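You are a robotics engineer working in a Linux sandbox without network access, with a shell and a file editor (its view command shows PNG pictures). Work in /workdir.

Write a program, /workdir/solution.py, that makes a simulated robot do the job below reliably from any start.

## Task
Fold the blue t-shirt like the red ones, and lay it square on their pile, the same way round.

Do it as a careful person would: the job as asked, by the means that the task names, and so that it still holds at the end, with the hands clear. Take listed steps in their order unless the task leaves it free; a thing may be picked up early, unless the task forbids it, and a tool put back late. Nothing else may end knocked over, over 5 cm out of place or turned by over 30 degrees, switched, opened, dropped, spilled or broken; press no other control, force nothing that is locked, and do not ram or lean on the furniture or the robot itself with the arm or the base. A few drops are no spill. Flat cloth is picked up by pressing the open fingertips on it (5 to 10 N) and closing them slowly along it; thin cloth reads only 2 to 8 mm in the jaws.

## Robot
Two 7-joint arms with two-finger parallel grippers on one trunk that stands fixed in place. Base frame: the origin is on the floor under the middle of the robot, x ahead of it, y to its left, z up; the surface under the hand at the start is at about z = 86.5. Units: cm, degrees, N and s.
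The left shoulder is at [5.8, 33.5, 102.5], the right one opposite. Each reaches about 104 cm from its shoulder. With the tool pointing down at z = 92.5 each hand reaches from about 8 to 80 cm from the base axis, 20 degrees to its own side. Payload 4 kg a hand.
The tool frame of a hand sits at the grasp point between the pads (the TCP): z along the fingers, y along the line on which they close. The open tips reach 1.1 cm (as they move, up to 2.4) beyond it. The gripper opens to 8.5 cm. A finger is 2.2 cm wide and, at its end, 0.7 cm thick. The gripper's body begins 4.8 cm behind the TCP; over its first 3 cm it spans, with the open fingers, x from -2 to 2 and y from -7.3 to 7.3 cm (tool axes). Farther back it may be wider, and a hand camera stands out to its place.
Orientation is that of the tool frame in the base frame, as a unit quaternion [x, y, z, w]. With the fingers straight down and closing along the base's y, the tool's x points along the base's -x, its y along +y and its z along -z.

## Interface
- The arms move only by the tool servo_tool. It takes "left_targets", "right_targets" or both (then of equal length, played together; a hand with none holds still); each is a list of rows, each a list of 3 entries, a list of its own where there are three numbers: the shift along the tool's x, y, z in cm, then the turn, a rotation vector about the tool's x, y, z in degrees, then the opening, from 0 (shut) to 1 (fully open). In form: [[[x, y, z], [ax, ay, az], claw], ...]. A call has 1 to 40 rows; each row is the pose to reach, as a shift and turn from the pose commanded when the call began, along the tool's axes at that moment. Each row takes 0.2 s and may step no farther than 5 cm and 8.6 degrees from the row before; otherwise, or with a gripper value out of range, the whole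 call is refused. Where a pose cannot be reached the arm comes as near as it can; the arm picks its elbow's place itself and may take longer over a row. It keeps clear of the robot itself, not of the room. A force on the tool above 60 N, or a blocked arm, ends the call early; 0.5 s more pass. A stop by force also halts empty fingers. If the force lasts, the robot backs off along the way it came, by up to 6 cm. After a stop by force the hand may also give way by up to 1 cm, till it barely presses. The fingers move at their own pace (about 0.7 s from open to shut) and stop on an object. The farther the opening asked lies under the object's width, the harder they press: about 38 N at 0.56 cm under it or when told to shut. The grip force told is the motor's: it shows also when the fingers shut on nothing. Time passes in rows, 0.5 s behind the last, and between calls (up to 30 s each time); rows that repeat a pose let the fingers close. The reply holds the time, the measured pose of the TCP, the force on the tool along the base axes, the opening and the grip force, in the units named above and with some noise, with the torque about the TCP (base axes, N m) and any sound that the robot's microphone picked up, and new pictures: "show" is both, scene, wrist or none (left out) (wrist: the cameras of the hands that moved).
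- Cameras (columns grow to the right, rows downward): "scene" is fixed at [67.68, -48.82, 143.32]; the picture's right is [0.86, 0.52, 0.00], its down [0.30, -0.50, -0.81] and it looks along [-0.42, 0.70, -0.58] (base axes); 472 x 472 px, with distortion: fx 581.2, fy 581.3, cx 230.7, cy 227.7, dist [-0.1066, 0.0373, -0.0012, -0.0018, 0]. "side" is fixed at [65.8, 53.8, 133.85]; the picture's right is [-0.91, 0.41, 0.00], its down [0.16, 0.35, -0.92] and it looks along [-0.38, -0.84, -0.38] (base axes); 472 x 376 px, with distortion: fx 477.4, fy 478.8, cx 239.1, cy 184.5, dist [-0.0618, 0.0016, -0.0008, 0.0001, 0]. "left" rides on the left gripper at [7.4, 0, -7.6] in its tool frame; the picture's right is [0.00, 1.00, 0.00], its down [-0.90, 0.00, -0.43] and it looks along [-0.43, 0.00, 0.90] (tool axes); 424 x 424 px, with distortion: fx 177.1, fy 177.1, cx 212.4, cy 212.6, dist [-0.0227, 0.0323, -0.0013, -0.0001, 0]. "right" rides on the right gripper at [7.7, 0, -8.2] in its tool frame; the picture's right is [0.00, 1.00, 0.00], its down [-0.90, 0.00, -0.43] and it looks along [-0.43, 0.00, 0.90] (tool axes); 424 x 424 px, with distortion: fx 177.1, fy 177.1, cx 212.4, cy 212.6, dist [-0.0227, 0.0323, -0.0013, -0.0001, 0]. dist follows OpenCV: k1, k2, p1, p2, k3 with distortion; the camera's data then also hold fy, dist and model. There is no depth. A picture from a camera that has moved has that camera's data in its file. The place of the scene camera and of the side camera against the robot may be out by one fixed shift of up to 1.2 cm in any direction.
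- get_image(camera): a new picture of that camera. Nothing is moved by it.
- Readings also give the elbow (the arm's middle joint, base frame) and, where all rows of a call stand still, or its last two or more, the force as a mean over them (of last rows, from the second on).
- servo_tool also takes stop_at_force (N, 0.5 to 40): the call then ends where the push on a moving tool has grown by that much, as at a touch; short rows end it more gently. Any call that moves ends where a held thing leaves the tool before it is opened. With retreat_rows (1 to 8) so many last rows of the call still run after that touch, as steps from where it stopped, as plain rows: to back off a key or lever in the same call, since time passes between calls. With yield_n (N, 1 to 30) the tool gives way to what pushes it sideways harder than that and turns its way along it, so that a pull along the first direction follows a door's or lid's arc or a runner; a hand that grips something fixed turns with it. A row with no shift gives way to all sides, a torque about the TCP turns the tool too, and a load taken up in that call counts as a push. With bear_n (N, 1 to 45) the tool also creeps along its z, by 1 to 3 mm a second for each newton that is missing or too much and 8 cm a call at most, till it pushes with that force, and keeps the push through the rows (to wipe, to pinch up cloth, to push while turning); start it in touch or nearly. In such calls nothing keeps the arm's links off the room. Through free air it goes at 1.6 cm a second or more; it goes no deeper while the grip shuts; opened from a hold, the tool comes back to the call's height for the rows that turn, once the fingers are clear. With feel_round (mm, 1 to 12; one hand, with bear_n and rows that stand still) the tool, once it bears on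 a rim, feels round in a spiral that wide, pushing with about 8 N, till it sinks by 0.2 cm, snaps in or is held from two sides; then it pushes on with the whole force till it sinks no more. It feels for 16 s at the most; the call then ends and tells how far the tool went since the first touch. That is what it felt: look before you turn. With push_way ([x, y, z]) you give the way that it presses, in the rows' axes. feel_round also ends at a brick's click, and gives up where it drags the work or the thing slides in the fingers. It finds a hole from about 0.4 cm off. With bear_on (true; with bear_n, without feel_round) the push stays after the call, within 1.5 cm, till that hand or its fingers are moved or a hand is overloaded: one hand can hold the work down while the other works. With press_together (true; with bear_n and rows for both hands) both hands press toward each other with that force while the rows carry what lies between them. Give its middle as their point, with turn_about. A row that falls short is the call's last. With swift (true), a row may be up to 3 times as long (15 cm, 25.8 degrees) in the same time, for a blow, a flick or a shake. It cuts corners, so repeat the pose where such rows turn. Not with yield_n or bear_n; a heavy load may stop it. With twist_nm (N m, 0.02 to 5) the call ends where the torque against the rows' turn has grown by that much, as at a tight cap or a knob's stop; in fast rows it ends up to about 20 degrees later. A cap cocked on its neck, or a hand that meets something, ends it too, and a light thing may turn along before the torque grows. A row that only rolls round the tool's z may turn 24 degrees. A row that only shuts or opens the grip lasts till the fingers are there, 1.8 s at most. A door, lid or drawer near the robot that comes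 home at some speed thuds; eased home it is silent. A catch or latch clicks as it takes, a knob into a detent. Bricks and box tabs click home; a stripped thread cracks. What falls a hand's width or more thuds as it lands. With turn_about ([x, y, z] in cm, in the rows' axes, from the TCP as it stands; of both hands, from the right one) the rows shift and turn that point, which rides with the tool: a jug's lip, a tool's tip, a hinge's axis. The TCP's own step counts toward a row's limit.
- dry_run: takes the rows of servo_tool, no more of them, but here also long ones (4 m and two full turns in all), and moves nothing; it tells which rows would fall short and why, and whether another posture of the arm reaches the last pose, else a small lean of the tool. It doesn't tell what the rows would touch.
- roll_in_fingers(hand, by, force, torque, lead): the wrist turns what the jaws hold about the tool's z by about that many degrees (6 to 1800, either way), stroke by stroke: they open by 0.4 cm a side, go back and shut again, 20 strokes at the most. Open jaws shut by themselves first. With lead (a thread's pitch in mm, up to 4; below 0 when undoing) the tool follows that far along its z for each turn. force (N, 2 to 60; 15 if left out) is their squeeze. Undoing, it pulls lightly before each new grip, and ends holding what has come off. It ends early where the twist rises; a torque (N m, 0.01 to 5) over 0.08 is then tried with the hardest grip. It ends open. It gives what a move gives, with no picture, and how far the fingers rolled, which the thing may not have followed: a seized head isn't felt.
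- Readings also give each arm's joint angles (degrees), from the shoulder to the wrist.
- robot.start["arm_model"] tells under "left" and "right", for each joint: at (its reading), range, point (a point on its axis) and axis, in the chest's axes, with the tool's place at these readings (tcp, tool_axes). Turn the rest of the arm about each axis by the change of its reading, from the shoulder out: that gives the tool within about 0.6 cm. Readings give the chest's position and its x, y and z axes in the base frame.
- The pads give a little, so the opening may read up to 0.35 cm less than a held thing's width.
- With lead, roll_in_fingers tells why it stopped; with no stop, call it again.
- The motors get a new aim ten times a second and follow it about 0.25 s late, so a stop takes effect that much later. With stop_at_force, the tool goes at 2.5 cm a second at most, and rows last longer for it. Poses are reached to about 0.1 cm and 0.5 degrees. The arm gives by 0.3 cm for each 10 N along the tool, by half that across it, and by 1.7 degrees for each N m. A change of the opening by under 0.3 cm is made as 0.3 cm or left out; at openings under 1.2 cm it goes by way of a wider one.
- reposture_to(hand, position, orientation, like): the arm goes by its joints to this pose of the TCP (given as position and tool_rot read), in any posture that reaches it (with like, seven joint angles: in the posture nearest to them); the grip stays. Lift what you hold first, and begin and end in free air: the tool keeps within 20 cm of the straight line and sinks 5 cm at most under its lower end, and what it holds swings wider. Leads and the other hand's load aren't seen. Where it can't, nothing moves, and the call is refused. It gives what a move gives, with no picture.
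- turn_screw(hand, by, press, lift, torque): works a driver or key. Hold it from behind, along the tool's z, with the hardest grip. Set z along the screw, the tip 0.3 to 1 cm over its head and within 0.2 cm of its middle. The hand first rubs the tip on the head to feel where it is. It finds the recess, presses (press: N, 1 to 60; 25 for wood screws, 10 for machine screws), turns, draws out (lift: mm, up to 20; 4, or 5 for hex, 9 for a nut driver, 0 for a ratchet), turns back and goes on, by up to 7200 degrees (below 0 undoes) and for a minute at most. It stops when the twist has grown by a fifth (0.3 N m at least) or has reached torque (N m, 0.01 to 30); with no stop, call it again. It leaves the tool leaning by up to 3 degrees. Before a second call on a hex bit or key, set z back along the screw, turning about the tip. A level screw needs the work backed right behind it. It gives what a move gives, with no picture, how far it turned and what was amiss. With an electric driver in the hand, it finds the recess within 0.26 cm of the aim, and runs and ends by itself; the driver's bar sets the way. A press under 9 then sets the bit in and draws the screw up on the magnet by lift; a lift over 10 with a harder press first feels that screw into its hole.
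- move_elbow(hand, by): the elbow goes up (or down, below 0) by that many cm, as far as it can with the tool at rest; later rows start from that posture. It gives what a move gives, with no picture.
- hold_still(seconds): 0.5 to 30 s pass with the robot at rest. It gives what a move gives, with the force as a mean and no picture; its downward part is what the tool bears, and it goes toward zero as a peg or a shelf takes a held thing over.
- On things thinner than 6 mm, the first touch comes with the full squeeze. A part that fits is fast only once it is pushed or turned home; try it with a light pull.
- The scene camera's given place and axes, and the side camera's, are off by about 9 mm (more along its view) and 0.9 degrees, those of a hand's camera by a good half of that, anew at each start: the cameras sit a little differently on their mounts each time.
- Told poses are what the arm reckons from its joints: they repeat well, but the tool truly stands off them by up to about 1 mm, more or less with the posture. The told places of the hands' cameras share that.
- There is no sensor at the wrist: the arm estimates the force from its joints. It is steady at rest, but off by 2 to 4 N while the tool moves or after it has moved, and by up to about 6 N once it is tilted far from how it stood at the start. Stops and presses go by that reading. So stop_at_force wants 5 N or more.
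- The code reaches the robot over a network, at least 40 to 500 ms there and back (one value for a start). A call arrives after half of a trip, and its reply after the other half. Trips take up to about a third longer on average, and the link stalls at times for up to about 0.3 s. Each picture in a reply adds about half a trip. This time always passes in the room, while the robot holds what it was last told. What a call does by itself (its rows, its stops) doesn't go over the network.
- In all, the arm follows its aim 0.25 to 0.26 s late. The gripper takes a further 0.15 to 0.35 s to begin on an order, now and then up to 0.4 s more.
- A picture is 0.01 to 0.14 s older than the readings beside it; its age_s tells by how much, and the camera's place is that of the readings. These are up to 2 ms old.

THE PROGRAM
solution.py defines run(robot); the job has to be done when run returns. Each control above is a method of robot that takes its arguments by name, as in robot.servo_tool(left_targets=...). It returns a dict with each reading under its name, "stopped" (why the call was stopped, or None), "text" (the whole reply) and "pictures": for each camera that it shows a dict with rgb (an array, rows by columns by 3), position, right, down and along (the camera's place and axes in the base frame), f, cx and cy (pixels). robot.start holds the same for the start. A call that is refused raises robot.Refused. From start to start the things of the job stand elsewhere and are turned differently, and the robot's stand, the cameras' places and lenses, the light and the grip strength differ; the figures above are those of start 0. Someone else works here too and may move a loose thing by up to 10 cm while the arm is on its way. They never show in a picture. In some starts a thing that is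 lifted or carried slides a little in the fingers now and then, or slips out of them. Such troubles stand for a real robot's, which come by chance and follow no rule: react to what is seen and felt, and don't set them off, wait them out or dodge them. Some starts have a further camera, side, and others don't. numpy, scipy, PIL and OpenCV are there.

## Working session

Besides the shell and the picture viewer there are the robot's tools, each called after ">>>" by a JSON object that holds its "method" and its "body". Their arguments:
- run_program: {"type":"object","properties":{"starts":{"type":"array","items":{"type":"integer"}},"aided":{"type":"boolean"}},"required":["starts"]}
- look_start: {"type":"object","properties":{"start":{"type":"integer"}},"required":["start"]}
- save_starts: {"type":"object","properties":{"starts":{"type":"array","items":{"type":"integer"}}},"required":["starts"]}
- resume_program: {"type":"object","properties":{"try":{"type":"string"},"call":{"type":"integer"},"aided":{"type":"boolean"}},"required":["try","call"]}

Start 0 reads:
t: 0.0
left_position: [41.11, 20.69, 116.49]
left_tool_rot: [-0.001, 1.0, 0.0, 0.0]
left_wrist_force: [0.0, 0.0, 0.0]
left_torque: [0.0, 0.0, 0.0]
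left_opening: 8.52
left_grip_force: 0.0
left_joint angles: [-22.8, 14.6, -57.2, 74.5, 12.4, 97.3, 148.0]
left_elbow: [15.0, 37.72, 143.3]
right_position: [40.17, -22.35, 113.41]
right_tool_rot: [-0.001, 1.0, 0.0, 0.0]
right_wrist_force: [0.0, 0.0, 0.0]
right_torque: [0.0, 0.0, 0.0]
right_opening: 8.52
right_grip_force: 0.0
right_joint angles: [-35.3, 15.3, -69.0, 82.6, 14.3, 91.8, 147.4]
right_elbow: [14.1, -39.91, 143.22]
chest position: [-0.01, -0.01, 102.48]
chest axes: [[1.0, 0.0004, 0.0], [-0.0004, 1.0, 0.0], [0.0, 0.0, 1.0]]
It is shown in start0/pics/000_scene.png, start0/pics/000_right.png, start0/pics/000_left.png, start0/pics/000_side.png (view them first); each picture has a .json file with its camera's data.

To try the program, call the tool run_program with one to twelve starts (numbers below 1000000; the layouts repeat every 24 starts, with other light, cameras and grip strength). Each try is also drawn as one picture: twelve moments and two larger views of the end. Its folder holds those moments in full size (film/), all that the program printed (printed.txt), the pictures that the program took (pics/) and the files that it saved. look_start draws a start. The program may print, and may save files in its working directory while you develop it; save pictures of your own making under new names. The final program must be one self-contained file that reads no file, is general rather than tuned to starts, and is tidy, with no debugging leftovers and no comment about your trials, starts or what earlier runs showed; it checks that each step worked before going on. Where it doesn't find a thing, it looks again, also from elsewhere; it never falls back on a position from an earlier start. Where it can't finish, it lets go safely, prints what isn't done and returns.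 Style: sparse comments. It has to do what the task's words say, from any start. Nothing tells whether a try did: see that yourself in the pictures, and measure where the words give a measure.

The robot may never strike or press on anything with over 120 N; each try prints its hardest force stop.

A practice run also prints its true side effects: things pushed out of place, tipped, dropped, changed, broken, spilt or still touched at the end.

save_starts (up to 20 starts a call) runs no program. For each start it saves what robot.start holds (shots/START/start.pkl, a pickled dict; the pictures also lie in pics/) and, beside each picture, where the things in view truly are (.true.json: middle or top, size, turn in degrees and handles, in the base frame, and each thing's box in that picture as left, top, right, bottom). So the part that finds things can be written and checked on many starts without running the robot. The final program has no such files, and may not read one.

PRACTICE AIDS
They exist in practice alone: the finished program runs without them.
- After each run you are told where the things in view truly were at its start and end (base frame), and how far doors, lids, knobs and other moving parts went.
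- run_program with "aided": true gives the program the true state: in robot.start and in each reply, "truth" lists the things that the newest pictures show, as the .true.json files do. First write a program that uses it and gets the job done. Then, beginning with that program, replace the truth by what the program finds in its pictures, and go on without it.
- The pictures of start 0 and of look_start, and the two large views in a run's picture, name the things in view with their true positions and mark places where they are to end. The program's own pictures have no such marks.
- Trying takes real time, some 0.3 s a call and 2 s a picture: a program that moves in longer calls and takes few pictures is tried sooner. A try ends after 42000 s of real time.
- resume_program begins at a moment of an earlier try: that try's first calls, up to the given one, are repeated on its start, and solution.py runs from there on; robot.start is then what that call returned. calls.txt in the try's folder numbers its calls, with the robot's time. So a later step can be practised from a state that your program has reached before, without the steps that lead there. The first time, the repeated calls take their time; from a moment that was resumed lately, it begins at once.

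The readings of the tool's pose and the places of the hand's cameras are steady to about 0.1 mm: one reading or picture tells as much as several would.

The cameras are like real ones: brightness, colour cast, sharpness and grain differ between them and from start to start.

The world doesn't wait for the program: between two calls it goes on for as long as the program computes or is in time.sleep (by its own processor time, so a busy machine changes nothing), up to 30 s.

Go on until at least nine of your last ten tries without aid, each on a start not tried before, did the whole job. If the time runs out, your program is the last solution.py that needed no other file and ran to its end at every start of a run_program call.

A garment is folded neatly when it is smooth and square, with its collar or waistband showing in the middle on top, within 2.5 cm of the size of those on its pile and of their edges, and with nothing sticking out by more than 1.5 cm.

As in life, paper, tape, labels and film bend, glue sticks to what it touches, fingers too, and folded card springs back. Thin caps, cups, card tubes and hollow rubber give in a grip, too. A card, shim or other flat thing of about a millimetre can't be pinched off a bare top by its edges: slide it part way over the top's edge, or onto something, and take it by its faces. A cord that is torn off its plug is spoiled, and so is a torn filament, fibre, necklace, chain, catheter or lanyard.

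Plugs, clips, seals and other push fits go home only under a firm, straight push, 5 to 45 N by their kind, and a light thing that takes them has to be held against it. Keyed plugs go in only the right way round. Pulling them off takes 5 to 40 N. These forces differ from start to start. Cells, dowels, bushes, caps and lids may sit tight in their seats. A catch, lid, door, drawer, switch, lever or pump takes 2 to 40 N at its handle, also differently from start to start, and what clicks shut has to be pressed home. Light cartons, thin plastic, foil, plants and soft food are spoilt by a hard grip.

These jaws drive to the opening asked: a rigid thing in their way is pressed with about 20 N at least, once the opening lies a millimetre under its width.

```bash
cd /workdir; ls -laR . | head -50; cat start0/pics/*.json; nproc; free -g; python3 -c "import cv2, scipy, numpy; print(cv2.__version__, scipy.__version__, numpy.__version__)"; pip list 2>/dev/null
```

```text
.:
total 16
drwxr-xr-x  4 agent agent 4096 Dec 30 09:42 .
drwxr-xr-x 22 root  root  4096 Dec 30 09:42 ..
drwxr-xr-x  2 agent agent 4096 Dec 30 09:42 pics
drwxr-xr-x  3 agent agent 4096 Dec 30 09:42 start0

./pics:
total 8
drwxr-xr-x 2 agent agent 4096 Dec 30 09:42 .
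drwxr-xr-x 4 agent agent 4096 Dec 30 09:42 ..

./start0:
total 12
drwxr-xr-x 3 agent agent 4096 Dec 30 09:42 .
drwxr-xr-x 4 agent agent 4096 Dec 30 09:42 ..
drwxr-xr-x 2 agent agent 4096 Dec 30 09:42 pics

./start0/pics:
total 1060
drwxr-xr-x 2 agent agent   4096 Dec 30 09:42 .
drwxr-xr-x 3 agent agent   4096 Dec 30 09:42 ..
-rw-r--r-- 1 agent agent    273 Jan  1  1970 000_left.json
-rw-r--r-- 1 agent agent 226351 Jan  1  1970 000_left.png
-rw-r--r-- 1 agent agent    274 Jan  1  1970 000_right.json
-rw-r--r-- 1 agent agent 249289 Jan  1  1970 000_right.png
-rw-r--r-- 1 agent agent    275 Jan  1  1970 000_scene.json
-rw-r--r-- 1 agent agent 307227 Jan  1  1970 000_scene.png
-rw-r--r-- 1 agent agent    272 Jan  1  1970 000_side.json
-rw-r--r-- 1 agent agent 268570 Jan  1  1970 000_side.png
{"position": [33.69, 20.67, 124.13], "right": [-0.0012, 1.0, 0.0009], "down": [0.9027, 0.0007, 0.4302], "along": [0.4302, 0.0013, -0.9027], "f": 177.1, "cx": 212.4, "cy": 212.6, "fy": 177.1, "dist": [-0.0227, 0.0323, -0.0013, -0.0001, 0], "model": "radial", "age_s": 0.023}{"position": [32.48, -22.34, 121.55], "right": [-0.0004, 1.0, 0.0006], "down": [0.9029, 0.0001, 0.4301], "along": [0.4301, 0.0008, -0.9029], "f": 177.1, "cx": 212.4, "cy": 212.6, "fy": 177.1, "dist": [-0.0227, 0.0323, -0.0013, -0.0001, 0], "model": "radial", "age_s": 0.028}{"position": [67.68, -48.82, 143.32], "right": [0.8566, 0.516, 0.0], "down": [0.2992, -0.4966, -0.8148], "along": [-0.4205, 0.6979, -0.5797], "f": 581.2, "cx": 230.7, "cy": 227.7, "fy": 581.3, "dist": [-0.1066, 0.0373, -0.0012, -0.0018, 0], "model": "radial", "age_s": 0.091}{"position": [65.8, 53.8, 133.85], "right": [-0.9107, 0.413, 0.0], "down": [0.1588, 0.3501, -0.9232], "along": [-0.3813, -0.8408, -0.3844], "f": 477.4, "cx": 239.1, "cy": 184.5, "fy":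 478.8, "dist": [-0.0618, 0.0016, -0.0008, 0.0001, 0], "model": "radial", "age_s": 0.063}2
               total        used        free      shared  buff/cache   available
Mem:               3           0           3           0           0           3
Swap:              0           0           0
4.12.0 1.16.1 2.3.5
```

View /workdir/start0/pics/000_scene.png

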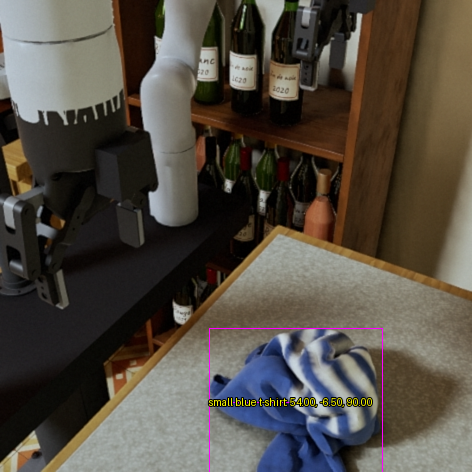

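View /workdir/start0/pics/000_right.png

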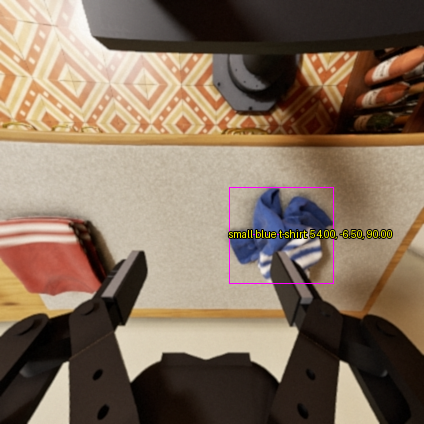

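View /workdir/start0/pics/000_left.png

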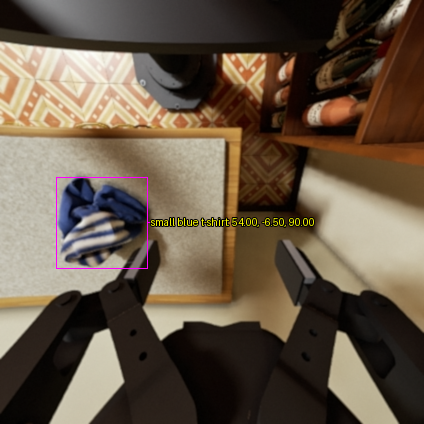

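View /workdir/start0/pics/000_side.png

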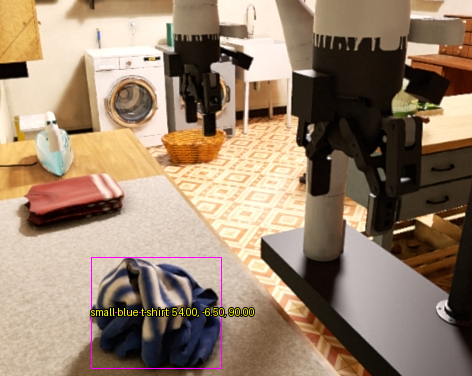

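>>> {"method": "save_starts", "body": {"starts": [0,1,2,3,4,5,6,7,8,9,10,11]}}

```text
shots/0: start.pkl, pics/000_scene.true.json, pics/000_right.true.json, pics/000_left.true.json, pics/000_side.true.json
shots/1: start.pkl, pics/000_scene.true.json, pics/000_right.true.json, pics/000_left.true.json, pics/000_side.true.json
shots/2: start.pkl, pics/000_scene.true.json, pics/000_right.true.json, pics/000_left.true.json, pics/000_side.true.json
shots/3: start.pkl, pics/000_scene.true.json, pics/000_right.true.json, pics/000_left.true.json, pics/000_side.true.json
shots/4: start.pkl, pics/000_scene.true.json, pics/000_right.true.json, pics/000_left.true.json, pics/000_side.true.json
shots/5: start.pkl, pics/000_scene.true.json, pics/000_right.true.json, pics/000_left.true.json, pics/000_side.true.json
shots/6: start.pkl, pics/000_scene.true.json, pics/000_right.true.json, pics/000_left.true.json, pics/000_side.true.json
shots/7: start.pkl, pics/000_scene.true.json, pics/000_right.true.json, pics/000_left.true.json, pics/000_side.true.json
shots/8: start.pkl, pics/000_scene.true.json, pics/000_right.true.json, pics/000_left.true.json, pics/000_side.true.json
shots/9: start.pkl, pics/000_scene.true.json, pics/000_right.true.json, pics/000_left.true.json, pics/000_side.true.json
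shots/10: start.pkl, pics/000_scene.true.json, pics/000_right.true.json, pics/000_left.true.json, pics/000_side.true.json
shots/11: start.pkl, pics/000_scene.true.json, pics/000_right.true.json, pics/000_left.true.json, pics/000_side.true.json
```

>>> {"method": "save_starts", "body": {"starts": [12,13,14,15,16,17,18,19,20,21,22,23]}}

```text
shots/12: start.pkl, pics/000_scene.true.json, pics/000_right.true.json, pics/000_left.true.json, pics/000_side.true.json
shots/13: start.pkl, pics/000_scene.true.json, pics/000_right.true.json, pics/000_left.true.json, pics/000_side.true.json
shots/14: start.pkl, pics/000_scene.true.json, pics/000_right.true.json, pics/000_left.true.json, pics/000_side.true.json
shots/15: start.pkl, pics/000_scene.true.json, pics/000_right.true.json, pics/000_left.true.json, pics/000_side.true.json
shots/16: start.pkl, pics/000_scene.true.json, pics/000_right.true.json, pics/000_left.true.json, pics/000_side.true.json
shots/17: start.pkl, pics/000_scene.true.json, pics/000_right.true.json, pics/000_left.true.json, pics/000_side.true.json
shots/18: start.pkl, pics/000_scene.true.json, pics/000_right.true.json, pics/000_left.true.json, pics/000_side.true.json
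shots/19: start.pkl, pics/000_scene.true.json, pics/000_right.true.json, pics/000_left.true.json, pics/000_side.true.json
shots/20: start.pkl, pics/000_scene.true.json, pics/000_right.true.json, pics/000_left.true.json, pics/000_side.true.json
shots/21: start.pkl, pics/000_scene.true.json, pics/000_right.true.json, pics/000_left.true.json, pics/000_side.true.json
shots/22: start.pkl, pics/000_scene.true.json, pics/000_right.true.json, pics/000_left.true.json, pics/000_side.true.json
shots/23: start.pkl, pics/000_scene.true.json, pics/000_right.true.json, pics/000_left.true.json, pics/000_side.true.json
```

```bash
cd /workdir; ls shots/0 shots/0/pics; for f in shots/0/pics/*.true.json; do echo $f; cat $f; echo; done; python3 -c "
import pickle
d=pickle.load(open('shots/0/start.pkl','rb'))
for k,v in d.items():
    if k=='pictures':
        for c,p in v.items(): print(c,{a:(b if a!='rgb' else b.shape) for a,b in p.items()})
    else: print(k,repr(v))
"
```

```text
shots/0:
pics
start.pkl

shots/0/pics:
000_left.json
000_left.png
000_left.true.json
000_right.json
000_right.png
000_right.true.json
000_scene.json
000_scene.png
000_scene.true.json
000_side.json
000_side.png
000_side.true.json
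shots/0/pics/000_left.true.json
{"time_s": 0.0, "things": [{"name": "small blue t-shirt", "centre": [54.0, -6.5, 90.0], "corners": [[43.0, -9.6, 86.6], [55.9, -17.8, 86.7], [62.9, -5.6, 86.7], [50.3, 4.5, 87.6]], "top_z": 98.3, "own_corners": [[58.6, -6.8, 86.8], [54.7, -5.4, 86.6], [50.9, 1.5, 86.6], [54.0, -16.9, 86.6]], "lies_open": 0.21, "neck": [48.5, -6.9, 87.1], "box": [56, 177, 147, 268]}]}
shots/0/pics/000_right.true.json
{"time_s": 0.0, "things": [{"name": "small blue t-shirt", "centre": [54.0, -6.5, 90.0], "corners": [[43.0, -9.6, 86.6], [55.9, -17.8, 86.7], [62.9, -5.6, 86.7], [50.3, 4.5, 87.6]], "top_z": 98.3, "own_corners": [[58.6, -6.8, 86.8], [54.7, -5.4, 86.6], [50.9, 1.5, 86.6], [54.0, -16.9, 86.6]], "lies_open": 0.21, "neck": [48.5, -6.9, 87.1], "box": [229, 187, 333, 283]}]}
shots/0/pics/000_scene.true.json
{"time_s": 0.0, "things": [{"name": "small blue t-shirt", "centre": [54.0, -6.5, 90.0], "corners": [[43.0, -9.6, 86.6], [55.9, -17.8, 86.7], [62.9, -5.6, 86.7], [50.3, 4.5, 87.6]], "top_z": 98.3, "own_corners": [[58.6, -6.8, 86.8], [54.7, -5.4, 86.6], [50.9, 1.5, 86.6], [54.0, -16.9, 86.6]], "lies_open": 0.21, "neck": [48.5, -6.9, 87.1], "box": [209, 328, 382, 478]}]}
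shots/0/pics/000_side.true.json
{"time_s": 0.0, "things": [{"name": "small blue t-shirt", "centre": [54.0, -6.5, 90.0], "corners": [[43.0, -9.6, 86.6], [55.9, -17.8, 86.7], [62.9, -5.6, 86.7], [50.3, 4.5, 87.6]], "top_z": 98.3, "own_corners": [[58.6, -6.8, 86.8], [54.7, -5.4, 86.6], [50.9, 1.5, 86.6], [54.0, -16.9, 86.6]], "lies_open": 0.21, "neck": [48.5, -6.9, 87.1], "box": [91, 257, 221, 368]}]}
stopped None
text 't: 0.0\nleft_position: [41.11, 20.69, 116.49]\nleft_tool_rot: [-0.001, 1.0, 0.0, 0.0]\nleft_wrist_force: [0.0, 0.0, 0.0]\nleft_torque: [0.0, 0.0, 0.0]\nleft_opening: 8.52\nleft_grip_force: 0.0\nleft_joint angles: [-22.8, 14.6, -57.2, 74.5, 12.4, 97.3, 148.0]\nleft_elbow: [15.0, 37.72, 143.3]\nright_position: [40.17, -22.35, 113.41]\nright_tool_rot: [-0.001, 1.0, 0.0, 0.0]\nright_wrist_force: [0.0, 0.0, 0.0]\nright_torque: [0.0, 0.0, 0.0]\nright_opening: 8.52\nright_grip_force: 0.0\nright_joint angles: [-35.3, 15.3, -69.0, 82.6, 14.3, 91.8, 147.4]\nright_elbow: [14.1, -39.91, 143.22]\nchest position: [-0.01, -0.01, 102.48]\nchest axes: [[1.0, 0.0004, 0.0], [-0.0004, 1.0, 0.0], [0.0, 0.0, 1.0]]'
t 0.0
left_position [41.11, 20.69, 116.49]
left_tool_rot [-0.001, 1.0, 0.0, 0.0]
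left_wrist_force [0.0, 0.0, 0.0]
left_torque [0.0, 0.0, 0.0]
left_opening 8.52
left_grip_force 0.0
left_joint angles [-22.8, 14.6, -57.2, 74.5, 12.4, 97.3, 148.0]
left_elbow [15.0, 37.72, 143.3]
right_position [40.17, -22.35, 113.41]
right_tool_rot [-0.001, 1.0, 0.0, 0.0]
right_wrist_force [0.0, 0.0, 0.0]
right_torque [0.0, 0.0, 0.0]
right_opening 8.52
right_grip_force 0.0
right_joint angles [-35.3, 15.3, -69.0, 82.6, 14.3, 91.8, 147.4]
right_elbow [14.1, -39.91, 143.22]
chest position [-0.01, -0.01, 102.48]
chest axes [[1.0, 0.0004, 0.0], [-0.0004, 1.0, 0.0], [0.0, 0.0, 1.0]]
scene {'position': array([ 67.68, -48.82, 143.32]), 'right': array([0.8566, 0.516 , 0.    ]), 'down': array([ 0.2992, -0.4966, -0.8148]), 'along': array([-0.4205,  0.6979, -0.5797]), 'f': 581.2, 'cx': 230.7, 'cy': 227.7, 'fy': 581.3, 'dist': array([-0.1066,  0.0373, -0.0012, -0.0018,  0.    ]), 'model': 'radial', 'age_s': 0.091, 'rgb': (472, 472, 3)}
right {'position': array([ 32.48, -22.34, 121.55]), 'right': array([-4.e-04,  1.e+00,  6.e-04]), 'down': array([9.029e-01, 1.000e-04, 4.301e-01]), 'along': array([ 4.301e-01,  8.000e-04, -9.029e-01]), 'f': 177.1, 'cx': 212.4, 'cy': 212.6, 'fy': 177.1, 'dist': array([-0.0227,  0.0323, -0.0013, -0.0001,  0.    ]), 'model': 'radial', 'age_s': 0.028, 'rgb': (424, 424, 3)}
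left {'position': array([ 33.69,  20.67, 124.13]), 'right': array([-1.2e-03,  1.0e+00,  9.0e-04]), 'down': array([9.027e-01, 7.000e-04, 4.302e-01]), 'along': array([ 0.4302,  0.0013, -0.9027]), 'f': 177.1, 'cx': 212.4, 'cy': 212.6, 'fy': 177.1, 'dist': array([-0.0227,  0.0323, -0.0013, -0.0001,  0.    ]), 'model': 'radial', 'age_s': 0.023, 'rgb': (424, 424, 3)}
side {'position': array([ 65.8 ,  53.8 , 133.85]), 'right': array([-0.9107,  0.413 ,  0.    ]), 'down': array([ 0.1588,  0.3501, -0.9232]), 'along': array([-0.3813, -0.8408, -0.3844]), 'f': 477.4, 'cx': 239.1, 'cy': 184.5, 'fy': 478.8, 'dist': array([-0.0618,  0.0016, -0.0008,  0.0001,  0.    ]), 'model': 'radial', 'age_s': 0.063, 'rgb': (376, 472, 3)}
arm_model {'left': {'at': [-22.85, 14.63, -57.18, 74.51, 12.38, 97.27, 148.04], 'range': [[-175.0, 175.0], [-126.0, 126.0], [-175.0, 175.0], [2.0, 145.0], [-175.0, 175.0], [-117.0, 117.0], [-175.0, 175.0]], 'point': [[6.0, 33.0, -12.84], [5.79, 33.5, 0.0], [10.44, 36.15, 20.36], [14.99, 37.69, 40.85], [32.21, 26.25, 43.62], [41.12, 20.69, 44.96], [41.12, 20.68, 28.21]], 'axis': [[0.0, 0.0, -1.0], [-0.3883, 0.9215, 0.0], [0.2328, 0.0981, 0.9676], [0.5389, 0.8152, -0.2123], [0.8424, -0.5239, 0.1265], [0.5281, 0.8492, 0.0004], [0.0002, 0.0004, -1.0]], 'slides': [False, False, False, False, False, False, False], 'tcp': [41.12, 20.68, 14.01], 'tool_axes': [[-1.0, -0.0015, -0.0002], [-0.0015, 1.0, 0.0004], [0.0002, 0.0004, -1.0]]}, 'right': {'at': [-35.27, 15.31, -69.03, 82.58, 14.25, 91.76, 147.43], 'range': [[-175.0, 175.0], [-126.0, 126.0], [-175.0, 175.0], [2.0, 145.0], [-175.0, 175.0], [-117.0, 117.0], [-175.0, 175.0]], 'point': [[6.0, -33.0, -12.84], [5.69, -33.44, 0.0], [9.86, -37.17, 20.29], [14.05, -39.86, 40.74], [31.27, -28.11, 41.54], [40.18, -22.39, 41.87], [40.16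, -22.37, 25.12]], 'axis': [[0.0, 0.0, 1.0], [0.5775, 0.8164, 0.0], [-0.2155, 0.1525, -0.9645], [-0.5286, 0.8123, 0.2465], [-0.842, -0.5386, -0.0308], [-0.5389, 0.8424, 0.0004], [0.0001, -0.0004, 1.0]], 'slides': [False, False, False, False, False, False, False], 'tcp': [40.16, -22.36, 10.92], 'tool_axes': [[-1.0, -0.0006, 0.0001], [-0.0006, 1.0, 0.0004], [-0.0001, 0.0004, -1.0]]}}
```

```bash
cd /workdir; mkdir -p tmp; cat > tmp/mont.py <<'E'
import pickle, numpy as np, cv2, json
for b in range(6):
    rows=[]
    for s in range(4*b,4*b+4):
        d=pickle.load(open(f'shots/{s}/start.pkl','rb'))
        r=[]
        for c in ['scene','side','right','left']:
            im=np.zeros((424,440,3),np.uint8)
            if c in d['pictures']:
                a=d['pictures'][c]['rgb']; k=min(424/a.shape[0],440/a.shape[1]); a=cv2.resize(a,None,fx=k,fy=k,interpolation=cv2.INTER_AREA); im[:a.shape[0],:a.shape[1]]=a[:424,:440]
            cv2.putText(im,f'{s} {c}',(5,20),0,0.7,(0,255,0),2)
            r.append(im)
        rows.append(np.hstack(r))
        t=json.load(open(f'shots/{s}/pics/000_right.true.json'))
        print(s,d['left_position'],d['right_position'],d['chest position'],{c:(p['rgb'].shape[:2],p['f']) for c,p in d['pictures'].items()}, d['pictures']['scene']['position'])
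        for th in t['things']: print('    ',th)
    cv2.imwrite(f'tmp/m{b}.png',np.vstack(rows)[:,:,::-1])
E
python3 tmp/mont.py
```

```text
0 [41.11, 20.69, 116.49] [40.17, -22.35, 113.41] [-0.01, -0.01, 102.48] {'scene': ((472, 472), 581.2), 'right': ((424, 424), 177.1), 'left': ((424, 424), 177.1), 'side': ((376, 472), 477.4)} [ 67.68 -48.82 143.32]
     {'name': 'small blue t-shirt', 'centre': [54.0, -6.5, 90.0], 'corners': [[43.0, -9.6, 86.6], [55.9, -17.8, 86.7], [62.9, -5.6, 86.7], [50.3, 4.5, 87.6]], 'top_z': 98.3, 'own_corners': [[58.6, -6.8, 86.8], [54.7, -5.4, 86.6], [50.9, 1.5, 86.6], [54.0, -16.9, 86.6]], 'lies_open': 0.21, 'neck': [48.5, -6.9, 87.1], 'box': [229, 187, 333, 283]}
1 [34.41, 42.0, 116.87] [37.6, 1.07, 111.09] [-0.0, -0.02, 102.47] {'scene': ((472, 472), 581.2), 'right': ((424, 424), 177.1), 'left': ((424, 424), 177.1), 'side': ((376, 472), 477.4)} [ 16.79  73.42 157.93]
     {'name': 'small blue t-shirt', 'centre': [47.8, 44.2, 90.0], 'corners': [[37.2, 39.9, 86.6], [50.9, 33.1, 86.7], [56.6, 45.9, 86.7], [43.1, 54.8, 87.6]], 'top_z': 98.3, 'own_corners': [[52.4, 44.3, 86.8], [48.4, 45.3, 86.6], [43.9, 51.8, 86.6], [48.8, 33.7, 86.6]], 'lies_open': 0.21, 'neck': [42.3, 43.2, 87.1], 'box': [362, 178, 429, 281]}
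     {'name': 'folded red t-shirt', 'centre': [39.5, -9.0, 89.6], 'size': [18.9, 22.9, 2.1], 'yaw': -89.0, 'tilt': 0, 'foot_top_z': [88.6, 90.7], 'box': [87, 117, 208, 244]}
     {'name': 'folded red t-shirt', 'centre': [40.5, -8.5, 87.5], 'size': [18.9, 22.9, 2.1], 'yaw': -91.0, 'tilt': 0, 'foot_top_z': [86.3, 88.7], 'box': [200, 128, 211, 233]}
2 [33.87, 16.29, 117.55] [36.41, -9.12, 120.27] [0.02, 0.01, 102.48] {'scene': ((472, 472), 581.2), 'right': ((424, 424), 177.1), 'left': ((424, 424), 177.1), 'side': ((376, 472), 477.4)} [ 71.9   41.65 153.23]
     {'name': 'small blue t-shirt', 'centre': [59.3, 6.6, 90.0], 'corners': [[49.4, 0.9, 86.6], [64.6, -3.6, 87.0], [67.8, 9.5, 86.7], [53.2, 16.4, 87.6]], 'top_z': 98.3, 'own_corners': [[63.9, 7.3, 86.8], [59.8, 7.8, 86.6], [54.4, 13.6, 86.6], [61.8, -3.6, 86.6]], 'lies_open': 0.21, 'neck': [54.1, 4.9, 87.1], 'box': [227, 214, 306, 287]}
3 [32.43, 19.06, 122.43] [35.19, -13.25, 119.35] [0.01, -0.0, 102.49] {'scene': ((472, 472), 581.2), 'right': ((424, 424), 177.1), 'left': ((424, 424), 177.1), 'side': ((376, 472), 477.4)} [ 58.07  41.77 153.64]
     {'name': 'small blue t-shirt', 'centre': [48.2, 3.1, 90.0], 'corners': [[40.2, -5.1, 86.6], [55.6, -5.8, 86.7], [55.5, 8.3, 86.7], [39.6, 10.8, 87.6]], 'top_z': 98.3, 'own_corners': [[52.4, 5.0, 86.8], [48.3, 4.4, 86.6], [41.5, 8.4, 86.6], [53.4, -6.0, 86.6]], 'lies_open': 0.21, 'neck': [43.6, 0.0, 87.1], 'box': [237, 182, 318, 263]}
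4 [36.65, 50.86, 115.61] [37.59, 1.91, 111.14] [0.0, -0.01, 102.47] {'scene': ((472, 472), 581.2), 'right': ((424, 424), 177.1), 'left': ((424, 424), 177.1), 'side': ((376, 472), 477.4)} [ 57.69 -21.42 159.8 ]
     {'name': 'small blue t-shirt', 'centre': [45.0, 52.6, 90.0], 'corners': [[35.5, 46.2, 86.6], [50.4, 42.5, 86.7], [53.2, 56.3, 86.7], [38.0, 61.9, 87.6]], 'top_z': 98.3, 'own_corners': [[49.4, 53.7, 86.8], [45.3, 53.9, 86.6], [39.5, 59.2, 86.6], [48.2, 42.7, 86.6]], 'lies_open': 0.2, 'neck': [39.9, 50.5, 87.1], 'box': [403, 216, 427, 253]}
     {'name': 'folded red t-shirt', 'centre': [41.8, -8.1, 89.6], 'size': [18.9, 22.9, 2.1], 'yaw': -88.0, 'tilt': 0, 'foot_top_z': [88.6, 90.7], 'box': [90, 130, 208, 249]}
     {'name': 'folded red t-shirt', 'centre': [42.8, -7.6, 87.5], 'size': [18.9, 22.9, 2.1], 'yaw': -90.0, 'tilt': 0, 'foot_top_z': [86.3, 88.7], 'box': [197, 137, 210, 237]}
5 [40.57, 49.11, 114.31] [37.53, -2.3, 115.34] [0.0, -0.01, 102.47] {'scene': ((472, 472), 570.2), 'right': ((424, 424), 177.1), 'left': ((424, 424), 177.1), 'side': ((376, 472), 477.4)} [ 61.03  61.41 159.08]
     {'name': 'small blue t-shirt', 'centre': [40.7, 21.2, 90.0], 'corners': [[29.9, 17.5, 86.6], [43.3, 10.0, 86.7], [49.6, 22.5, 86.7], [36.5, 32.0, 87.6]], 'top_z': 98.3, 'own_corners': [[45.4, 21.1, 86.8], [41.4, 22.3, 86.6], [37.2, 29.0, 86.6], [41.2, 10.8, 86.6]], 'lies_open': 0.21, 'neck': [35.3, 20.5, 87.1], 'box': [267, 126, 388, 236]}
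     {'name': 'folded red t-shirt', 'centre': [41.6, -37.9, 89.6], 'size': [18.9, 22.9, 2.1], 'yaw': -88.0, 'tilt': 0, 'foot_top_z': [88.6, 90.7], 'box': [-6, 125, 95, 236]}
     {'name': 'folded red t-shirt', 'centre': [42.6, -37.4, 87.5], 'size': [18.9, 22.9, 2.1], 'yaw': -91.0, 'tilt': 0, 'foot_top_z': [86.3, 88.7], 'box': [59, 135, 102, 233]}
6 [35.77, 11.55, 115.5] [41.74, -19.34, 116.09] [-0.01, -0.01, 102.49] {'scene': ((472, 472), 581.2), 'right': ((424, 424), 177.1), 'left': ((424, 424), 177.1), 'side': ((376, 472), 477.4)} [ -0.77 -32.99 156.51]
     {'name': 'small blue t-shirt', 'centre': [42.4, -5.9, 90.0], 'corners': [[31.0, -6.7, 86.6], [41.9, -17.4, 86.7], [51.3, -7.0, 86.7], [41.2, 5.6, 87.6]], 'top_z': 98.3, 'own_corners': [[46.8, -7.2, 86.8], [43.3, -5.0, 86.6], [41.0, 2.5, 86.6], [40.2, -16.1, 86.6]], 'lies_open': 0.21, 'neck': [36.9, -5.1, 87.1], 'box': [220, 108, 334, 221]}
7 [40.69, 21.31, 111.03] [34.18, -15.73, 118.61] [0.0, 0.01, 102.47] {'scene': ((472, 472), 581.2), 'right': ((424, 424), 177.1), 'left': ((424, 424), 177.1), 'side': ((376, 472), 477.4)} [ 78.14 -39.76 146.78]
     {'name': 'small blue t-shirt', 'centre': [58.6, 7.2, 90.0], 'corners': [[49.4, 14.2, 87.6], [51.4, -1.7, 86.6], [67.2, -0.5, 87.0], [65.5, 13.0, 86.7]], 'top_z': 98.3, 'own_corners': [[62.6, 9.5, 86.8], [58.6, 8.5, 86.6], [51.6, 11.9, 86.6], [64.6, -1.4, 86.6]], 'lies_open': 0.21, 'neck': [54.3, 3.7, 87.1], 'box': [256, 222, 330, 286]}
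8 [32.13, 19.45, 120.9] [44.22, -12.52, 111.1] [-0.01, 0.0, 102.5] {'scene': ((472, 472), 581.2), 'right': ((424, 424), 177.1), 'left': ((424, 424), 177.1), 'side': ((376, 472), 477.4)} [ 58.05  49.1  153.76]
     {'name': 'small blue t-shirt', 'centre': [56.5, 1.7, 90.0], 'corners': [[46.5, -3.7, 86.6], [60.9, -9.0, 86.7], [65.1, 4.4, 86.7], [50.6, 11.7, 87.6]], 'top_z': 98.3, 'own_corners': [[61.1, 2.3, 86.8], [57.0, 2.9, 86.6], [51.8, 8.8, 86.6], [58.7, -8.5, 86.6]], 'lies_open': 0.2, 'neck': [51.2, 0.1, 87.1], 'box': [224, 186, 335, 290]}
     {'name': 'top left linen drawer', 'centre': [56.8, -7.5, 69.2], 'handles': [[37.1, -7.5, 72.1]], 'moves': 'slides', 'axis': [-1.0, 0.0, 0.0], 'now': 0.0, 'shut_open': [0.0, 32.8], 'box': [212, 130, 252, 138]}
9 [36.06, 10.7, 116.64] [43.18, -15.94, 114.28] [0.0, -0.01, 102.47] {'scene': ((472, 472), 581.2), 'right': ((424, 424), 177.1), 'left': ((424, 424), 177.1), 'side': ((376, 472), 477.4)} [ 74.51  15.61 157.61]
     {'name': 'small blue t-shirt', 'centre': [51.3, -3.5, 90.0], 'corners': [[42.0, -10.1, 86.6], [57.6, -13.1, 87.0], [59.5, 0.4, 86.7], [44.2, 5.7, 87.6]], 'top_z': 98.3, 'own_corners': [[55.8, -2.2, 86.8], [51.7, -2.2, 86.6], [45.7, 3.0, 86.6], [54.8, -13.3, 86.6]], 'lies_open': 0.21, 'neck': [46.3, -5.7, 87.1], 'box': [215, 162, 317, 258]}
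10 [35.73, 40.89, 119.72] [37.05, 6.58, 113.53] [-0.01, 0.0, 102.48] {'scene': ((472, 472), 581.2), 'right': ((424, 424), 177.1), 'left': ((424, 424), 177.1), 'side': ((376, 472), 432.1)} [-21.38  96.67 173.71]
     {'name': 'small blue t-shirt', 'centre': [48.5, 58.7, 90.0], 'corners': [[37.6, 55.5, 86.6], [50.6, 47.4, 86.7], [57.5, 59.7, 86.7], [44.8, 69.7, 87.6]], 'top_z': 98.3, 'own_corners': [[53.1, 58.4, 86.8], [49.2, 59.8, 86.6], [45.3, 66.6, 86.6], [48.6, 48.3, 86.6]], 'lies_open': 0.2, 'neck': [43.0, 58.3, 87.1], 'box': [396, 220, 427, 256]}
     {'name': 'folded red t-shirt', 'centre': [47.0, -4.0, 89.6], 'size': [18.9, 22.9, 2.1], 'yaw': -89.0, 'tilt': 0, 'foot_top_z': [88.6, 90.7], 'box': [113, 168, 211, 262]}
     {'name': 'folded red t-shirt', 'centre': [48.0, -3.6, 87.5], 'size': [18.9, 22.9, 2.1], 'yaw': -92.0, 'tilt': 0, 'foot_top_z': [86.3, 88.7], 'box': [203, 172, 212, 253]}
11 [30.06, 45.25, 120.81] [37.18, 5.76, 115.48] [0.0, -0.02, 102.49] {'scene': ((472, 472), 581.2), 'right': ((424, 424), 177.1), 'left': ((424, 424), 177.1), 'side': ((376, 472), 477.4)} [ 60.71 -21.74 155.54]
     {'name': 'small blue t-shirt', 'centre': [48.7, 50.3, 90.0], 'corners': [[39.3, 43.8, 86.6], [54.9, 40.6, 87.0], [56.8, 54.1, 86.7], [41.6, 59.5, 87.6]], 'top_z': 98.3, 'own_corners': [[53.1, 51.5, 86.8], [49.0, 51.6, 86.6], [43.1, 56.8, 86.6], [52.1, 40.4, 86.6]], 'lies_open': 0.21, 'neck': [43.6, 48.1, 87.1], 'box': [351, 171, 428, 264]}
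     {'name': 'folded red t-shirt', 'centre': [50.1, -8.7, 89.6], 'size': [18.9, 22.9, 2.1], 'yaw': -90.0, 'tilt': 0, 'foot_top_z': [88.6, 90.7], 'box': [96, 178, 191, 265]}
     {'name': 'folded red t-shirt', 'centre': [51.1, -8.4, 87.5], 'size': [18.9, 22.9, 2.1], 'yaw': -92.0, 'tilt': 0, 'foot_top_z': [86.3, 88.7], 'box': [118, 178, 194, 257]}
12 [39.65, 23.27, 114.26] [34.77, -14.39, 116.9] [-0.0, 0.01, 102.47] {'scene': ((472, 472), 581.2), 'right': ((424, 424), 177.1), 'left': ((424, 424), 177.1), 'side': ((376, 472), 477.4)} [ 72.21  39.98 156.01]
     {'name': 'small blue t-shirt', 'centre': [58.8, 6.4, 90.0], 'corners': [[49.7, 13.6, 87.6], [51.3, -2.2, 86.6], [66.6, -2.1, 86.7], [65.8, 12.0, 86.7]], 'top_z': 98.3, 'own_corners': [[62.8, 8.6, 86.8], [58.8, 7.7, 86.6], [51.8, 11.3, 86.6], [64.5, -2.4, 86.6]], 'lies_open': 0.21, 'neck': [54.4, 3.0, 87.1], 'box': [252, 226, 333, 306]}
13 [34.02, 16.18, 119.75] [39.82, -23.19, 111.17] [0.01, 0.01, 102.47] {'scene': ((472, 472), 581.2), 'right': ((424, 424), 177.1), 'left': ((424, 424), 177.1), 'side': ((376, 472), 477.4)} [ 48.1   45.85 147.74]
     {'name': 'small blue t-shirt', 'centre': [46.3, -6.3, 90.0], 'corners': [[35.2, -8.8, 86.6], [47.6, -17.8, 86.7], [55.3, -6.0, 86.7], [43.3, 4.9, 87.6]], 'top_z': 98.3, 'own_corners': [[50.9, -6.9, 86.8], [47.1, -5.3, 86.6], [43.6, 1.8, 86.6], [45.7, -16.8, 86.6]], 'lies_open': 0.21, 'neck': [40.8, -6.4, 87.1], 'box': [240, 148, 360, 261]}
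     {'name': 'folded red t-shirt', 'centre': [39.5, -59.0, 89.6], 'size': [18.9, 22.9, 2.1], 'yaw': -89.0, 'tilt': 0, 'foot_top_z': [88.6, 90.7], 'box': [-9, 95, 79, 230]}
     {'name': 'folded red t-shirt', 'centre': [40.5, -58.5, 87.5], 'size': [18.9, 22.9, 2.1], 'yaw': -91.0, 'tilt': 0, 'foot_top_z': [86.3, 88.7], 'box': [21, 107, 88, 228]}
     {'name': 'top left linen drawer', 'centre': [41.8, -12.5, 69.2], 'handles': [[22.1, -12.5, 72.1]], 'moves': 'slides', 'axis': [-1.0, 0.0, 0.0], 'now': 0.0, 'shut_open': [0.0, 32.8]}
14 [31.07, 44.57, 115.31] [45.8, 3.55, 114.42] [0.01, -0.0, 102.48] {'scene': ((472, 472), 581.2), 'right': ((424, 424), 177.1), 'left': ((424, 424), 177.1), 'side': ((376, 472), 436.0)} [  2.69  78.89 144.09]
     {'name': 'small blue t-shirt', 'centre': [44.3, 50.5, 90.0], 'corners': [[35.2, 57.8, 87.6], [36.7, 41.9, 86.6], [52.1, 42.0, 86.7], [51.3, 56.0, 86.7]], 'top_z': 98.3, 'own_corners': [[48.3, 52.7, 86.8], [44.3, 51.8, 86.6], [37.3, 55.5, 86.6], [49.9, 41.7, 86.6]], 'lies_open': 0.21, 'neck': [39.8, 47.2, 87.1], 'box': [391, 123, 431, 216]}
     {'name': 'folded red t-shirt', 'centre': [44.5, -9.0, 89.6], 'size': [18.9, 22.9, 2.1], 'yaw': -89.0, 'tilt': 0, 'foot_top_z': [88.6, 90.7], 'box': [82, 94, 199, 220]}
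     {'name': 'folded red t-shirt', 'centre': [45.5, -8.5, 87.5], 'size': [18.9, 22.9, 2.1], 'yaw': -91.0, 'tilt': 0, 'foot_top_z': [86.3, 88.7], 'box': [183, 106, 201, 218]}
15 [31.38, 33.62, 123.14] [37.57, -1.79, 111.09] [-0.0, -0.0, 102.48] {'scene': ((472, 472), 581.2), 'right': ((424, 424), 177.1), 'left': ((424, 424), 177.1), 'side': ((376, 472), 477.4)} [-18.47  41.58 144.85]
     {'name': 'small blue t-shirt', 'centre': [41.1, 13.5, 90.0], 'corners': [[30.3, 9.8, 86.6], [43.8, 2.3, 86.7], [50.0, 14.9, 86.7], [36.8, 24.3, 87.6]], 'top_z': 98.3, 'own_corners': [[45.8, 13.4, 86.8], [41.8, 14.7, 86.6], [37.6, 21.3, 86.6], [41.7, 3.1, 86.6]], 'lies_open': 0.21, 'neck': [35.7, 12.8, 87.1], 'box': [232, 125, 366, 250]}
     {'name': 'folded red t-shirt', 'centre': [39.4, -38.8, 89.6], 'size': [18.9, 22.9, 2.1], 'yaw': -90.0, 'tilt': 0, 'foot_top_z': [88.6, 90.7], 'box': [-7, 111, 66, 242]}
     {'name': 'top left linen drawer', 'centre': [41.8, 7.5, 69.2], 'handles': [[22.1, 7.5, 72.1]], 'moves': 'slides', 'axis': [-1.0, 0.0, 0.0], 'now': 0.0, 'shut_open': [0.0, 32.8]}
     {'name': 'folded red t-shirt', 'centre': [40.4, -38.5, 87.5], 'size': [18.9, 22.9, 2.1], 'yaw': -92.0, 'tilt': 0, 'foot_top_z': [86.3, 88.7], 'box': [7, 117, 76, 239]}
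16 [29.61, 45.56, 119.15] [37.34, 4.65, 111.11] [-0.01, -0.0, 102.49] {'scene': ((472, 472), 581.2), 'right': ((424, 424), 177.1), 'left': ((424, 424), 177.1), 'side': ((376, 472), 451.5)} [-34.67  84.66 169.88]
     {'name': 'small blue t-shirt', 'centre': [52.7, 58.3, 90.0], 'corners': [[43.3, 51.9, 86.6], [58.2, 48.2, 86.7], [60.9, 62.0, 86.7], [45.7, 67.6, 87.6]], 'top_z': 98.3, 'own_corners': [[57.2, 59.5, 86.8], [53.1, 59.6, 86.6], [47.2, 64.9, 86.6], [56.1, 48.4, 86.6]], 'lies_open': 0.21, 'neck': [47.6, 56.2, 87.1], 'box': [394, 249, 429, 284]}
     {'name': 'folded red t-shirt', 'centre': [43.8, -4.0, 89.6], 'size': [18.9, 22.9, 2.1], 'yaw': -88.0, 'tilt': 0, 'foot_top_z': [88.6, 90.7], 'box': [101, 148, 212, 259]}
     {'name': 'folded red t-shirt', 'centre': [44.8, -3.5, 87.5], 'size': [18.9, 22.9, 2.1], 'yaw': -91.0, 'tilt': 0, 'foot_top_z': [86.3, 88.7], 'box': [204, 155, 214, 247]}
17 [32.52, 32.46, 121.96] [45.77, 4.1, 114.24] [0.0, -0.01, 102.48] {'scene': ((472, 472), 581.2), 'right': ((424, 424), 177.1), 'left': ((424, 424), 177.1), 'side': ((376, 472), 477.4)} [ 40.55  73.23 143.86]
     {'name': 'small blue t-shirt', 'centre': [50.6, 26.4, 90.0], 'corners': [[41.3, 33.3, 87.6], [43.4, 17.5, 86.6], [58.8, 18.2, 86.7], [57.5, 32.2, 86.7]], 'top_z': 98.3, 'own_corners': [[54.6, 28.7, 86.8], [50.6, 27.7, 86.6], [43.5, 31.1, 86.6], [56.6, 17.8, 86.6]], 'lies_open': 0.21, 'neck': [46.4, 22.9, 87.1], 'box': [270, 141, 385, 249]}
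     {'name': 'folded red t-shirt', 'centre': [44.8, -33.4, 89.6], 'size': [18.9, 22.9, 2.1], 'yaw': -91.0, 'tilt': 0, 'foot_top_z': [88.6, 90.7], 'box': [-9, 91, 69, 224]}
18 [35.57, 12.22, 115.34] [42.62, -17.27, 111.12] [0.0, -0.01, 102.47] {'scene': ((472, 472), 581.2), 'right': ((424, 424), 177.1), 'left': ((424, 424), 177.1), 'side': ((376, 472), 477.4)} [ 23.08  50.78 141.8 ]
     {'name': 'small blue t-shirt', 'centre': [57.6, -4.8, 90.0], 'corners': [[48.0, -11.0, 86.6], [63.4, -14.7, 87.0], [65.9, -1.4, 86.7], [50.9, 4.7, 87.6]], 'top_z': 98.3, 'own_corners': [[62.1, -3.8, 86.8], [57.9, -3.5, 86.6], [52.3, 1.9, 86.6], [60.6, -14.8, 86.6]], 'lies_open': 0.21, 'neck': [52.4, -6.8, 87.1], 'box': [219, 197, 327, 299]}
     {'name': 'top left linen drawer', 'centre': [51.8, -12.5, 69.2], 'handles': [[32.1, -12.5, 72.1]], 'moves': 'slides', 'axis': [-1.0, 0.0, 0.0], 'now': 0.0, 'shut_open': [0.0, 32.8], 'box': [220, 107, 245, 109]}
19 [35.92, 11.34, 114.34] [42.12, -18.67, 111.14] [-0.0, -0.01, 102.47] {'scene': ((472, 472), 581.2), 'right': ((424, 424), 177.1), 'left': ((424, 424), 177.1), 'side': ((376, 472), 477.4)} [ 70.68  30.36 154.36]
     {'name': 'small blue t-shirt', 'centre': [54.8, -5.8, 90.0], 'corners': [[44.7, -11.2, 86.6], [59.1, -16.5, 86.7], [63.4, -3.1, 86.7], [49.0, 4.2, 87.6]], 'top_z': 98.3, 'own_corners': [[59.4, -5.2, 86.8], [55.3, -4.6, 86.6], [50.1, 1.3, 86.6], [57.0, -16.1, 86.6]], 'lies_open': 0.21, 'neck': [49.5, -7.4, 87.1], 'box': [219, 185, 334, 293]}
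     {'name': 'top left linen drawer', 'centre': [51.8, -12.5, 69.2], 'handles': [[32.1, -12.5, 72.1]], 'moves': 'slides', 'axis': [-1.0, 0.0, 0.0], 'now': 0.0, 'shut_open': [0.0, 32.8], 'box': [224, 111, 253, 114]}
20 [36.11, 10.57, 118.17] [39.83, -22.94, 115.63] [0.01, 0.0, 102.46] {'scene': ((472, 472), 581.2), 'right': ((424, 424), 177.1), 'left': ((424, 424), 177.1), 'side': ((376, 472), 477.4)} [  3.59 -45.11 144.28]
     {'name': 'small blue t-shirt', 'centre': [53.8, -7.1, 90.0], 'corners': [[44.4, -13.6, 86.6], [59.3, -17.2, 86.7], [61.9, -3.4, 86.7], [46.7, 2.2, 87.6]], 'top_z': 98.3, 'own_corners': [[58.2, -5.9, 86.8], [54.1, -5.8, 86.6], [48.2, -0.6, 86.6], [57.1, -17.0, 86.6]], 'lies_open': 0.21, 'neck': [48.7, -9.3, 87.1], 'box': [232, 186, 326, 272]}
21 [41.53, 19.73, 114.95] [42.63, -17.16, 111.04] [-0.01, -0.02, 102.45] {'scene': ((472, 472), 581.2), 'right': ((424, 424), 177.1), 'left': ((424, 424), 177.1), 'side': ((376, 472), 477.4)} [-4.0000e-02 -3.9150e+01  1.3854e+02]
     {'name': 'small blue t-shirt', 'centre': [55.0, 2.4, 90.0], 'corners': [[46.1, -4.7, 86.6], [61.8, -6.8, 87.0], [62.9, 6.7, 86.7], [47.4, 11.2, 87.6]], 'top_z': 98.3, 'own_corners': [[59.4, 3.9, 86.8], [55.2, 3.7, 86.6], [49.0, 8.5, 86.6], [59.1, -7.2, 86.6]], 'lies_open': 0.2, 'neck': [50.1, -0.1, 87.1], 'box': [252, 185, 363, 285]}
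     {'name': 'top left linen drawer', 'centre': [51.8, -12.5, 69.2], 'handles': [[32.1, -12.5, 72.1]], 'moves': 'slides', 'axis': [-1.0, 0.0, 0.0], 'now': 0.0, 'shut_open': [0.0, 32.8], 'box': [219, 109, 247, 111]}
22 [37.31, 52.63, 115.05] [37.54, 2.85, 111.14] [0.0, -0.01, 102.47] {'scene': ((472, 472), 581.2), 'right': ((424, 424), 177.1), 'left': ((424, 424), 177.1), 'side': ((376, 472), 477.4)} [ 76.73  66.04 159.74]
     {'name': 'small blue t-shirt', 'centre': [60.2, 38.3, 90.0], 'corners': [[49.8, 33.5, 86.6], [63.8, 27.3, 86.7], [68.9, 40.5, 86.7], [54.9, 48.6, 87.6]], 'top_z': 98.3, 'own_corners': [[64.8, 38.6, 86.8], [60.7, 39.4, 86.6], [55.9, 45.6, 86.6], [61.7, 27.9, 86.6]], 'lies_open': 0.21, 'neck': [54.8, 37.0, 87.1], 'box': [314, 231, 430, 324]}
     {'name': 'folded red t-shirt', 'centre': [54.5, -14.0, 89.6], 'size': [18.9, 22.9, 2.1], 'yaw': -89.0, 'tilt': 0, 'foot_top_z': [88.6, 90.7], 'box': [76, 209, 179, 293]}
     {'name': 'folded red t-shirt', 'centre': [55.5, -13.6, 87.5], 'size': [18.9, 22.9, 2.1], 'yaw': -91.0, 'tilt': 0, 'foot_top_z': [86.3, 88.7], 'box': [92, 207, 183, 284]}
23 [42.17, 34.28, 114.74] [37.27, -4.79, 123.12] [-0.02, 0.01, 102.48] {'scene': ((472, 472), 579.2), 'right': ((424, 424), 177.1), 'left': ((424, 424), 177.1), 'side': ((376, 472), 477.4)} [ -3.28  42.73 148.14]
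     {'name': 'small blue t-shirt', 'centre': [52.6, 17.4, 90.0], 'corners': [[41.2, 16.7, 86.6], [52.1, 5.9, 86.7], [61.5, 16.3, 86.7], [51.4, 28.9, 87.6]], 'top_z': 98.3, 'own_corners': [[57.0, 16.1, 86.8], [53.5, 18.3, 86.6], [51.2, 25.8, 86.6], [50.3, 7.2, 86.6]], 'lies_open': 0.2, 'neck': [47.1, 18.2, 87.1], 'box': [249, 178, 333, 255]}
```

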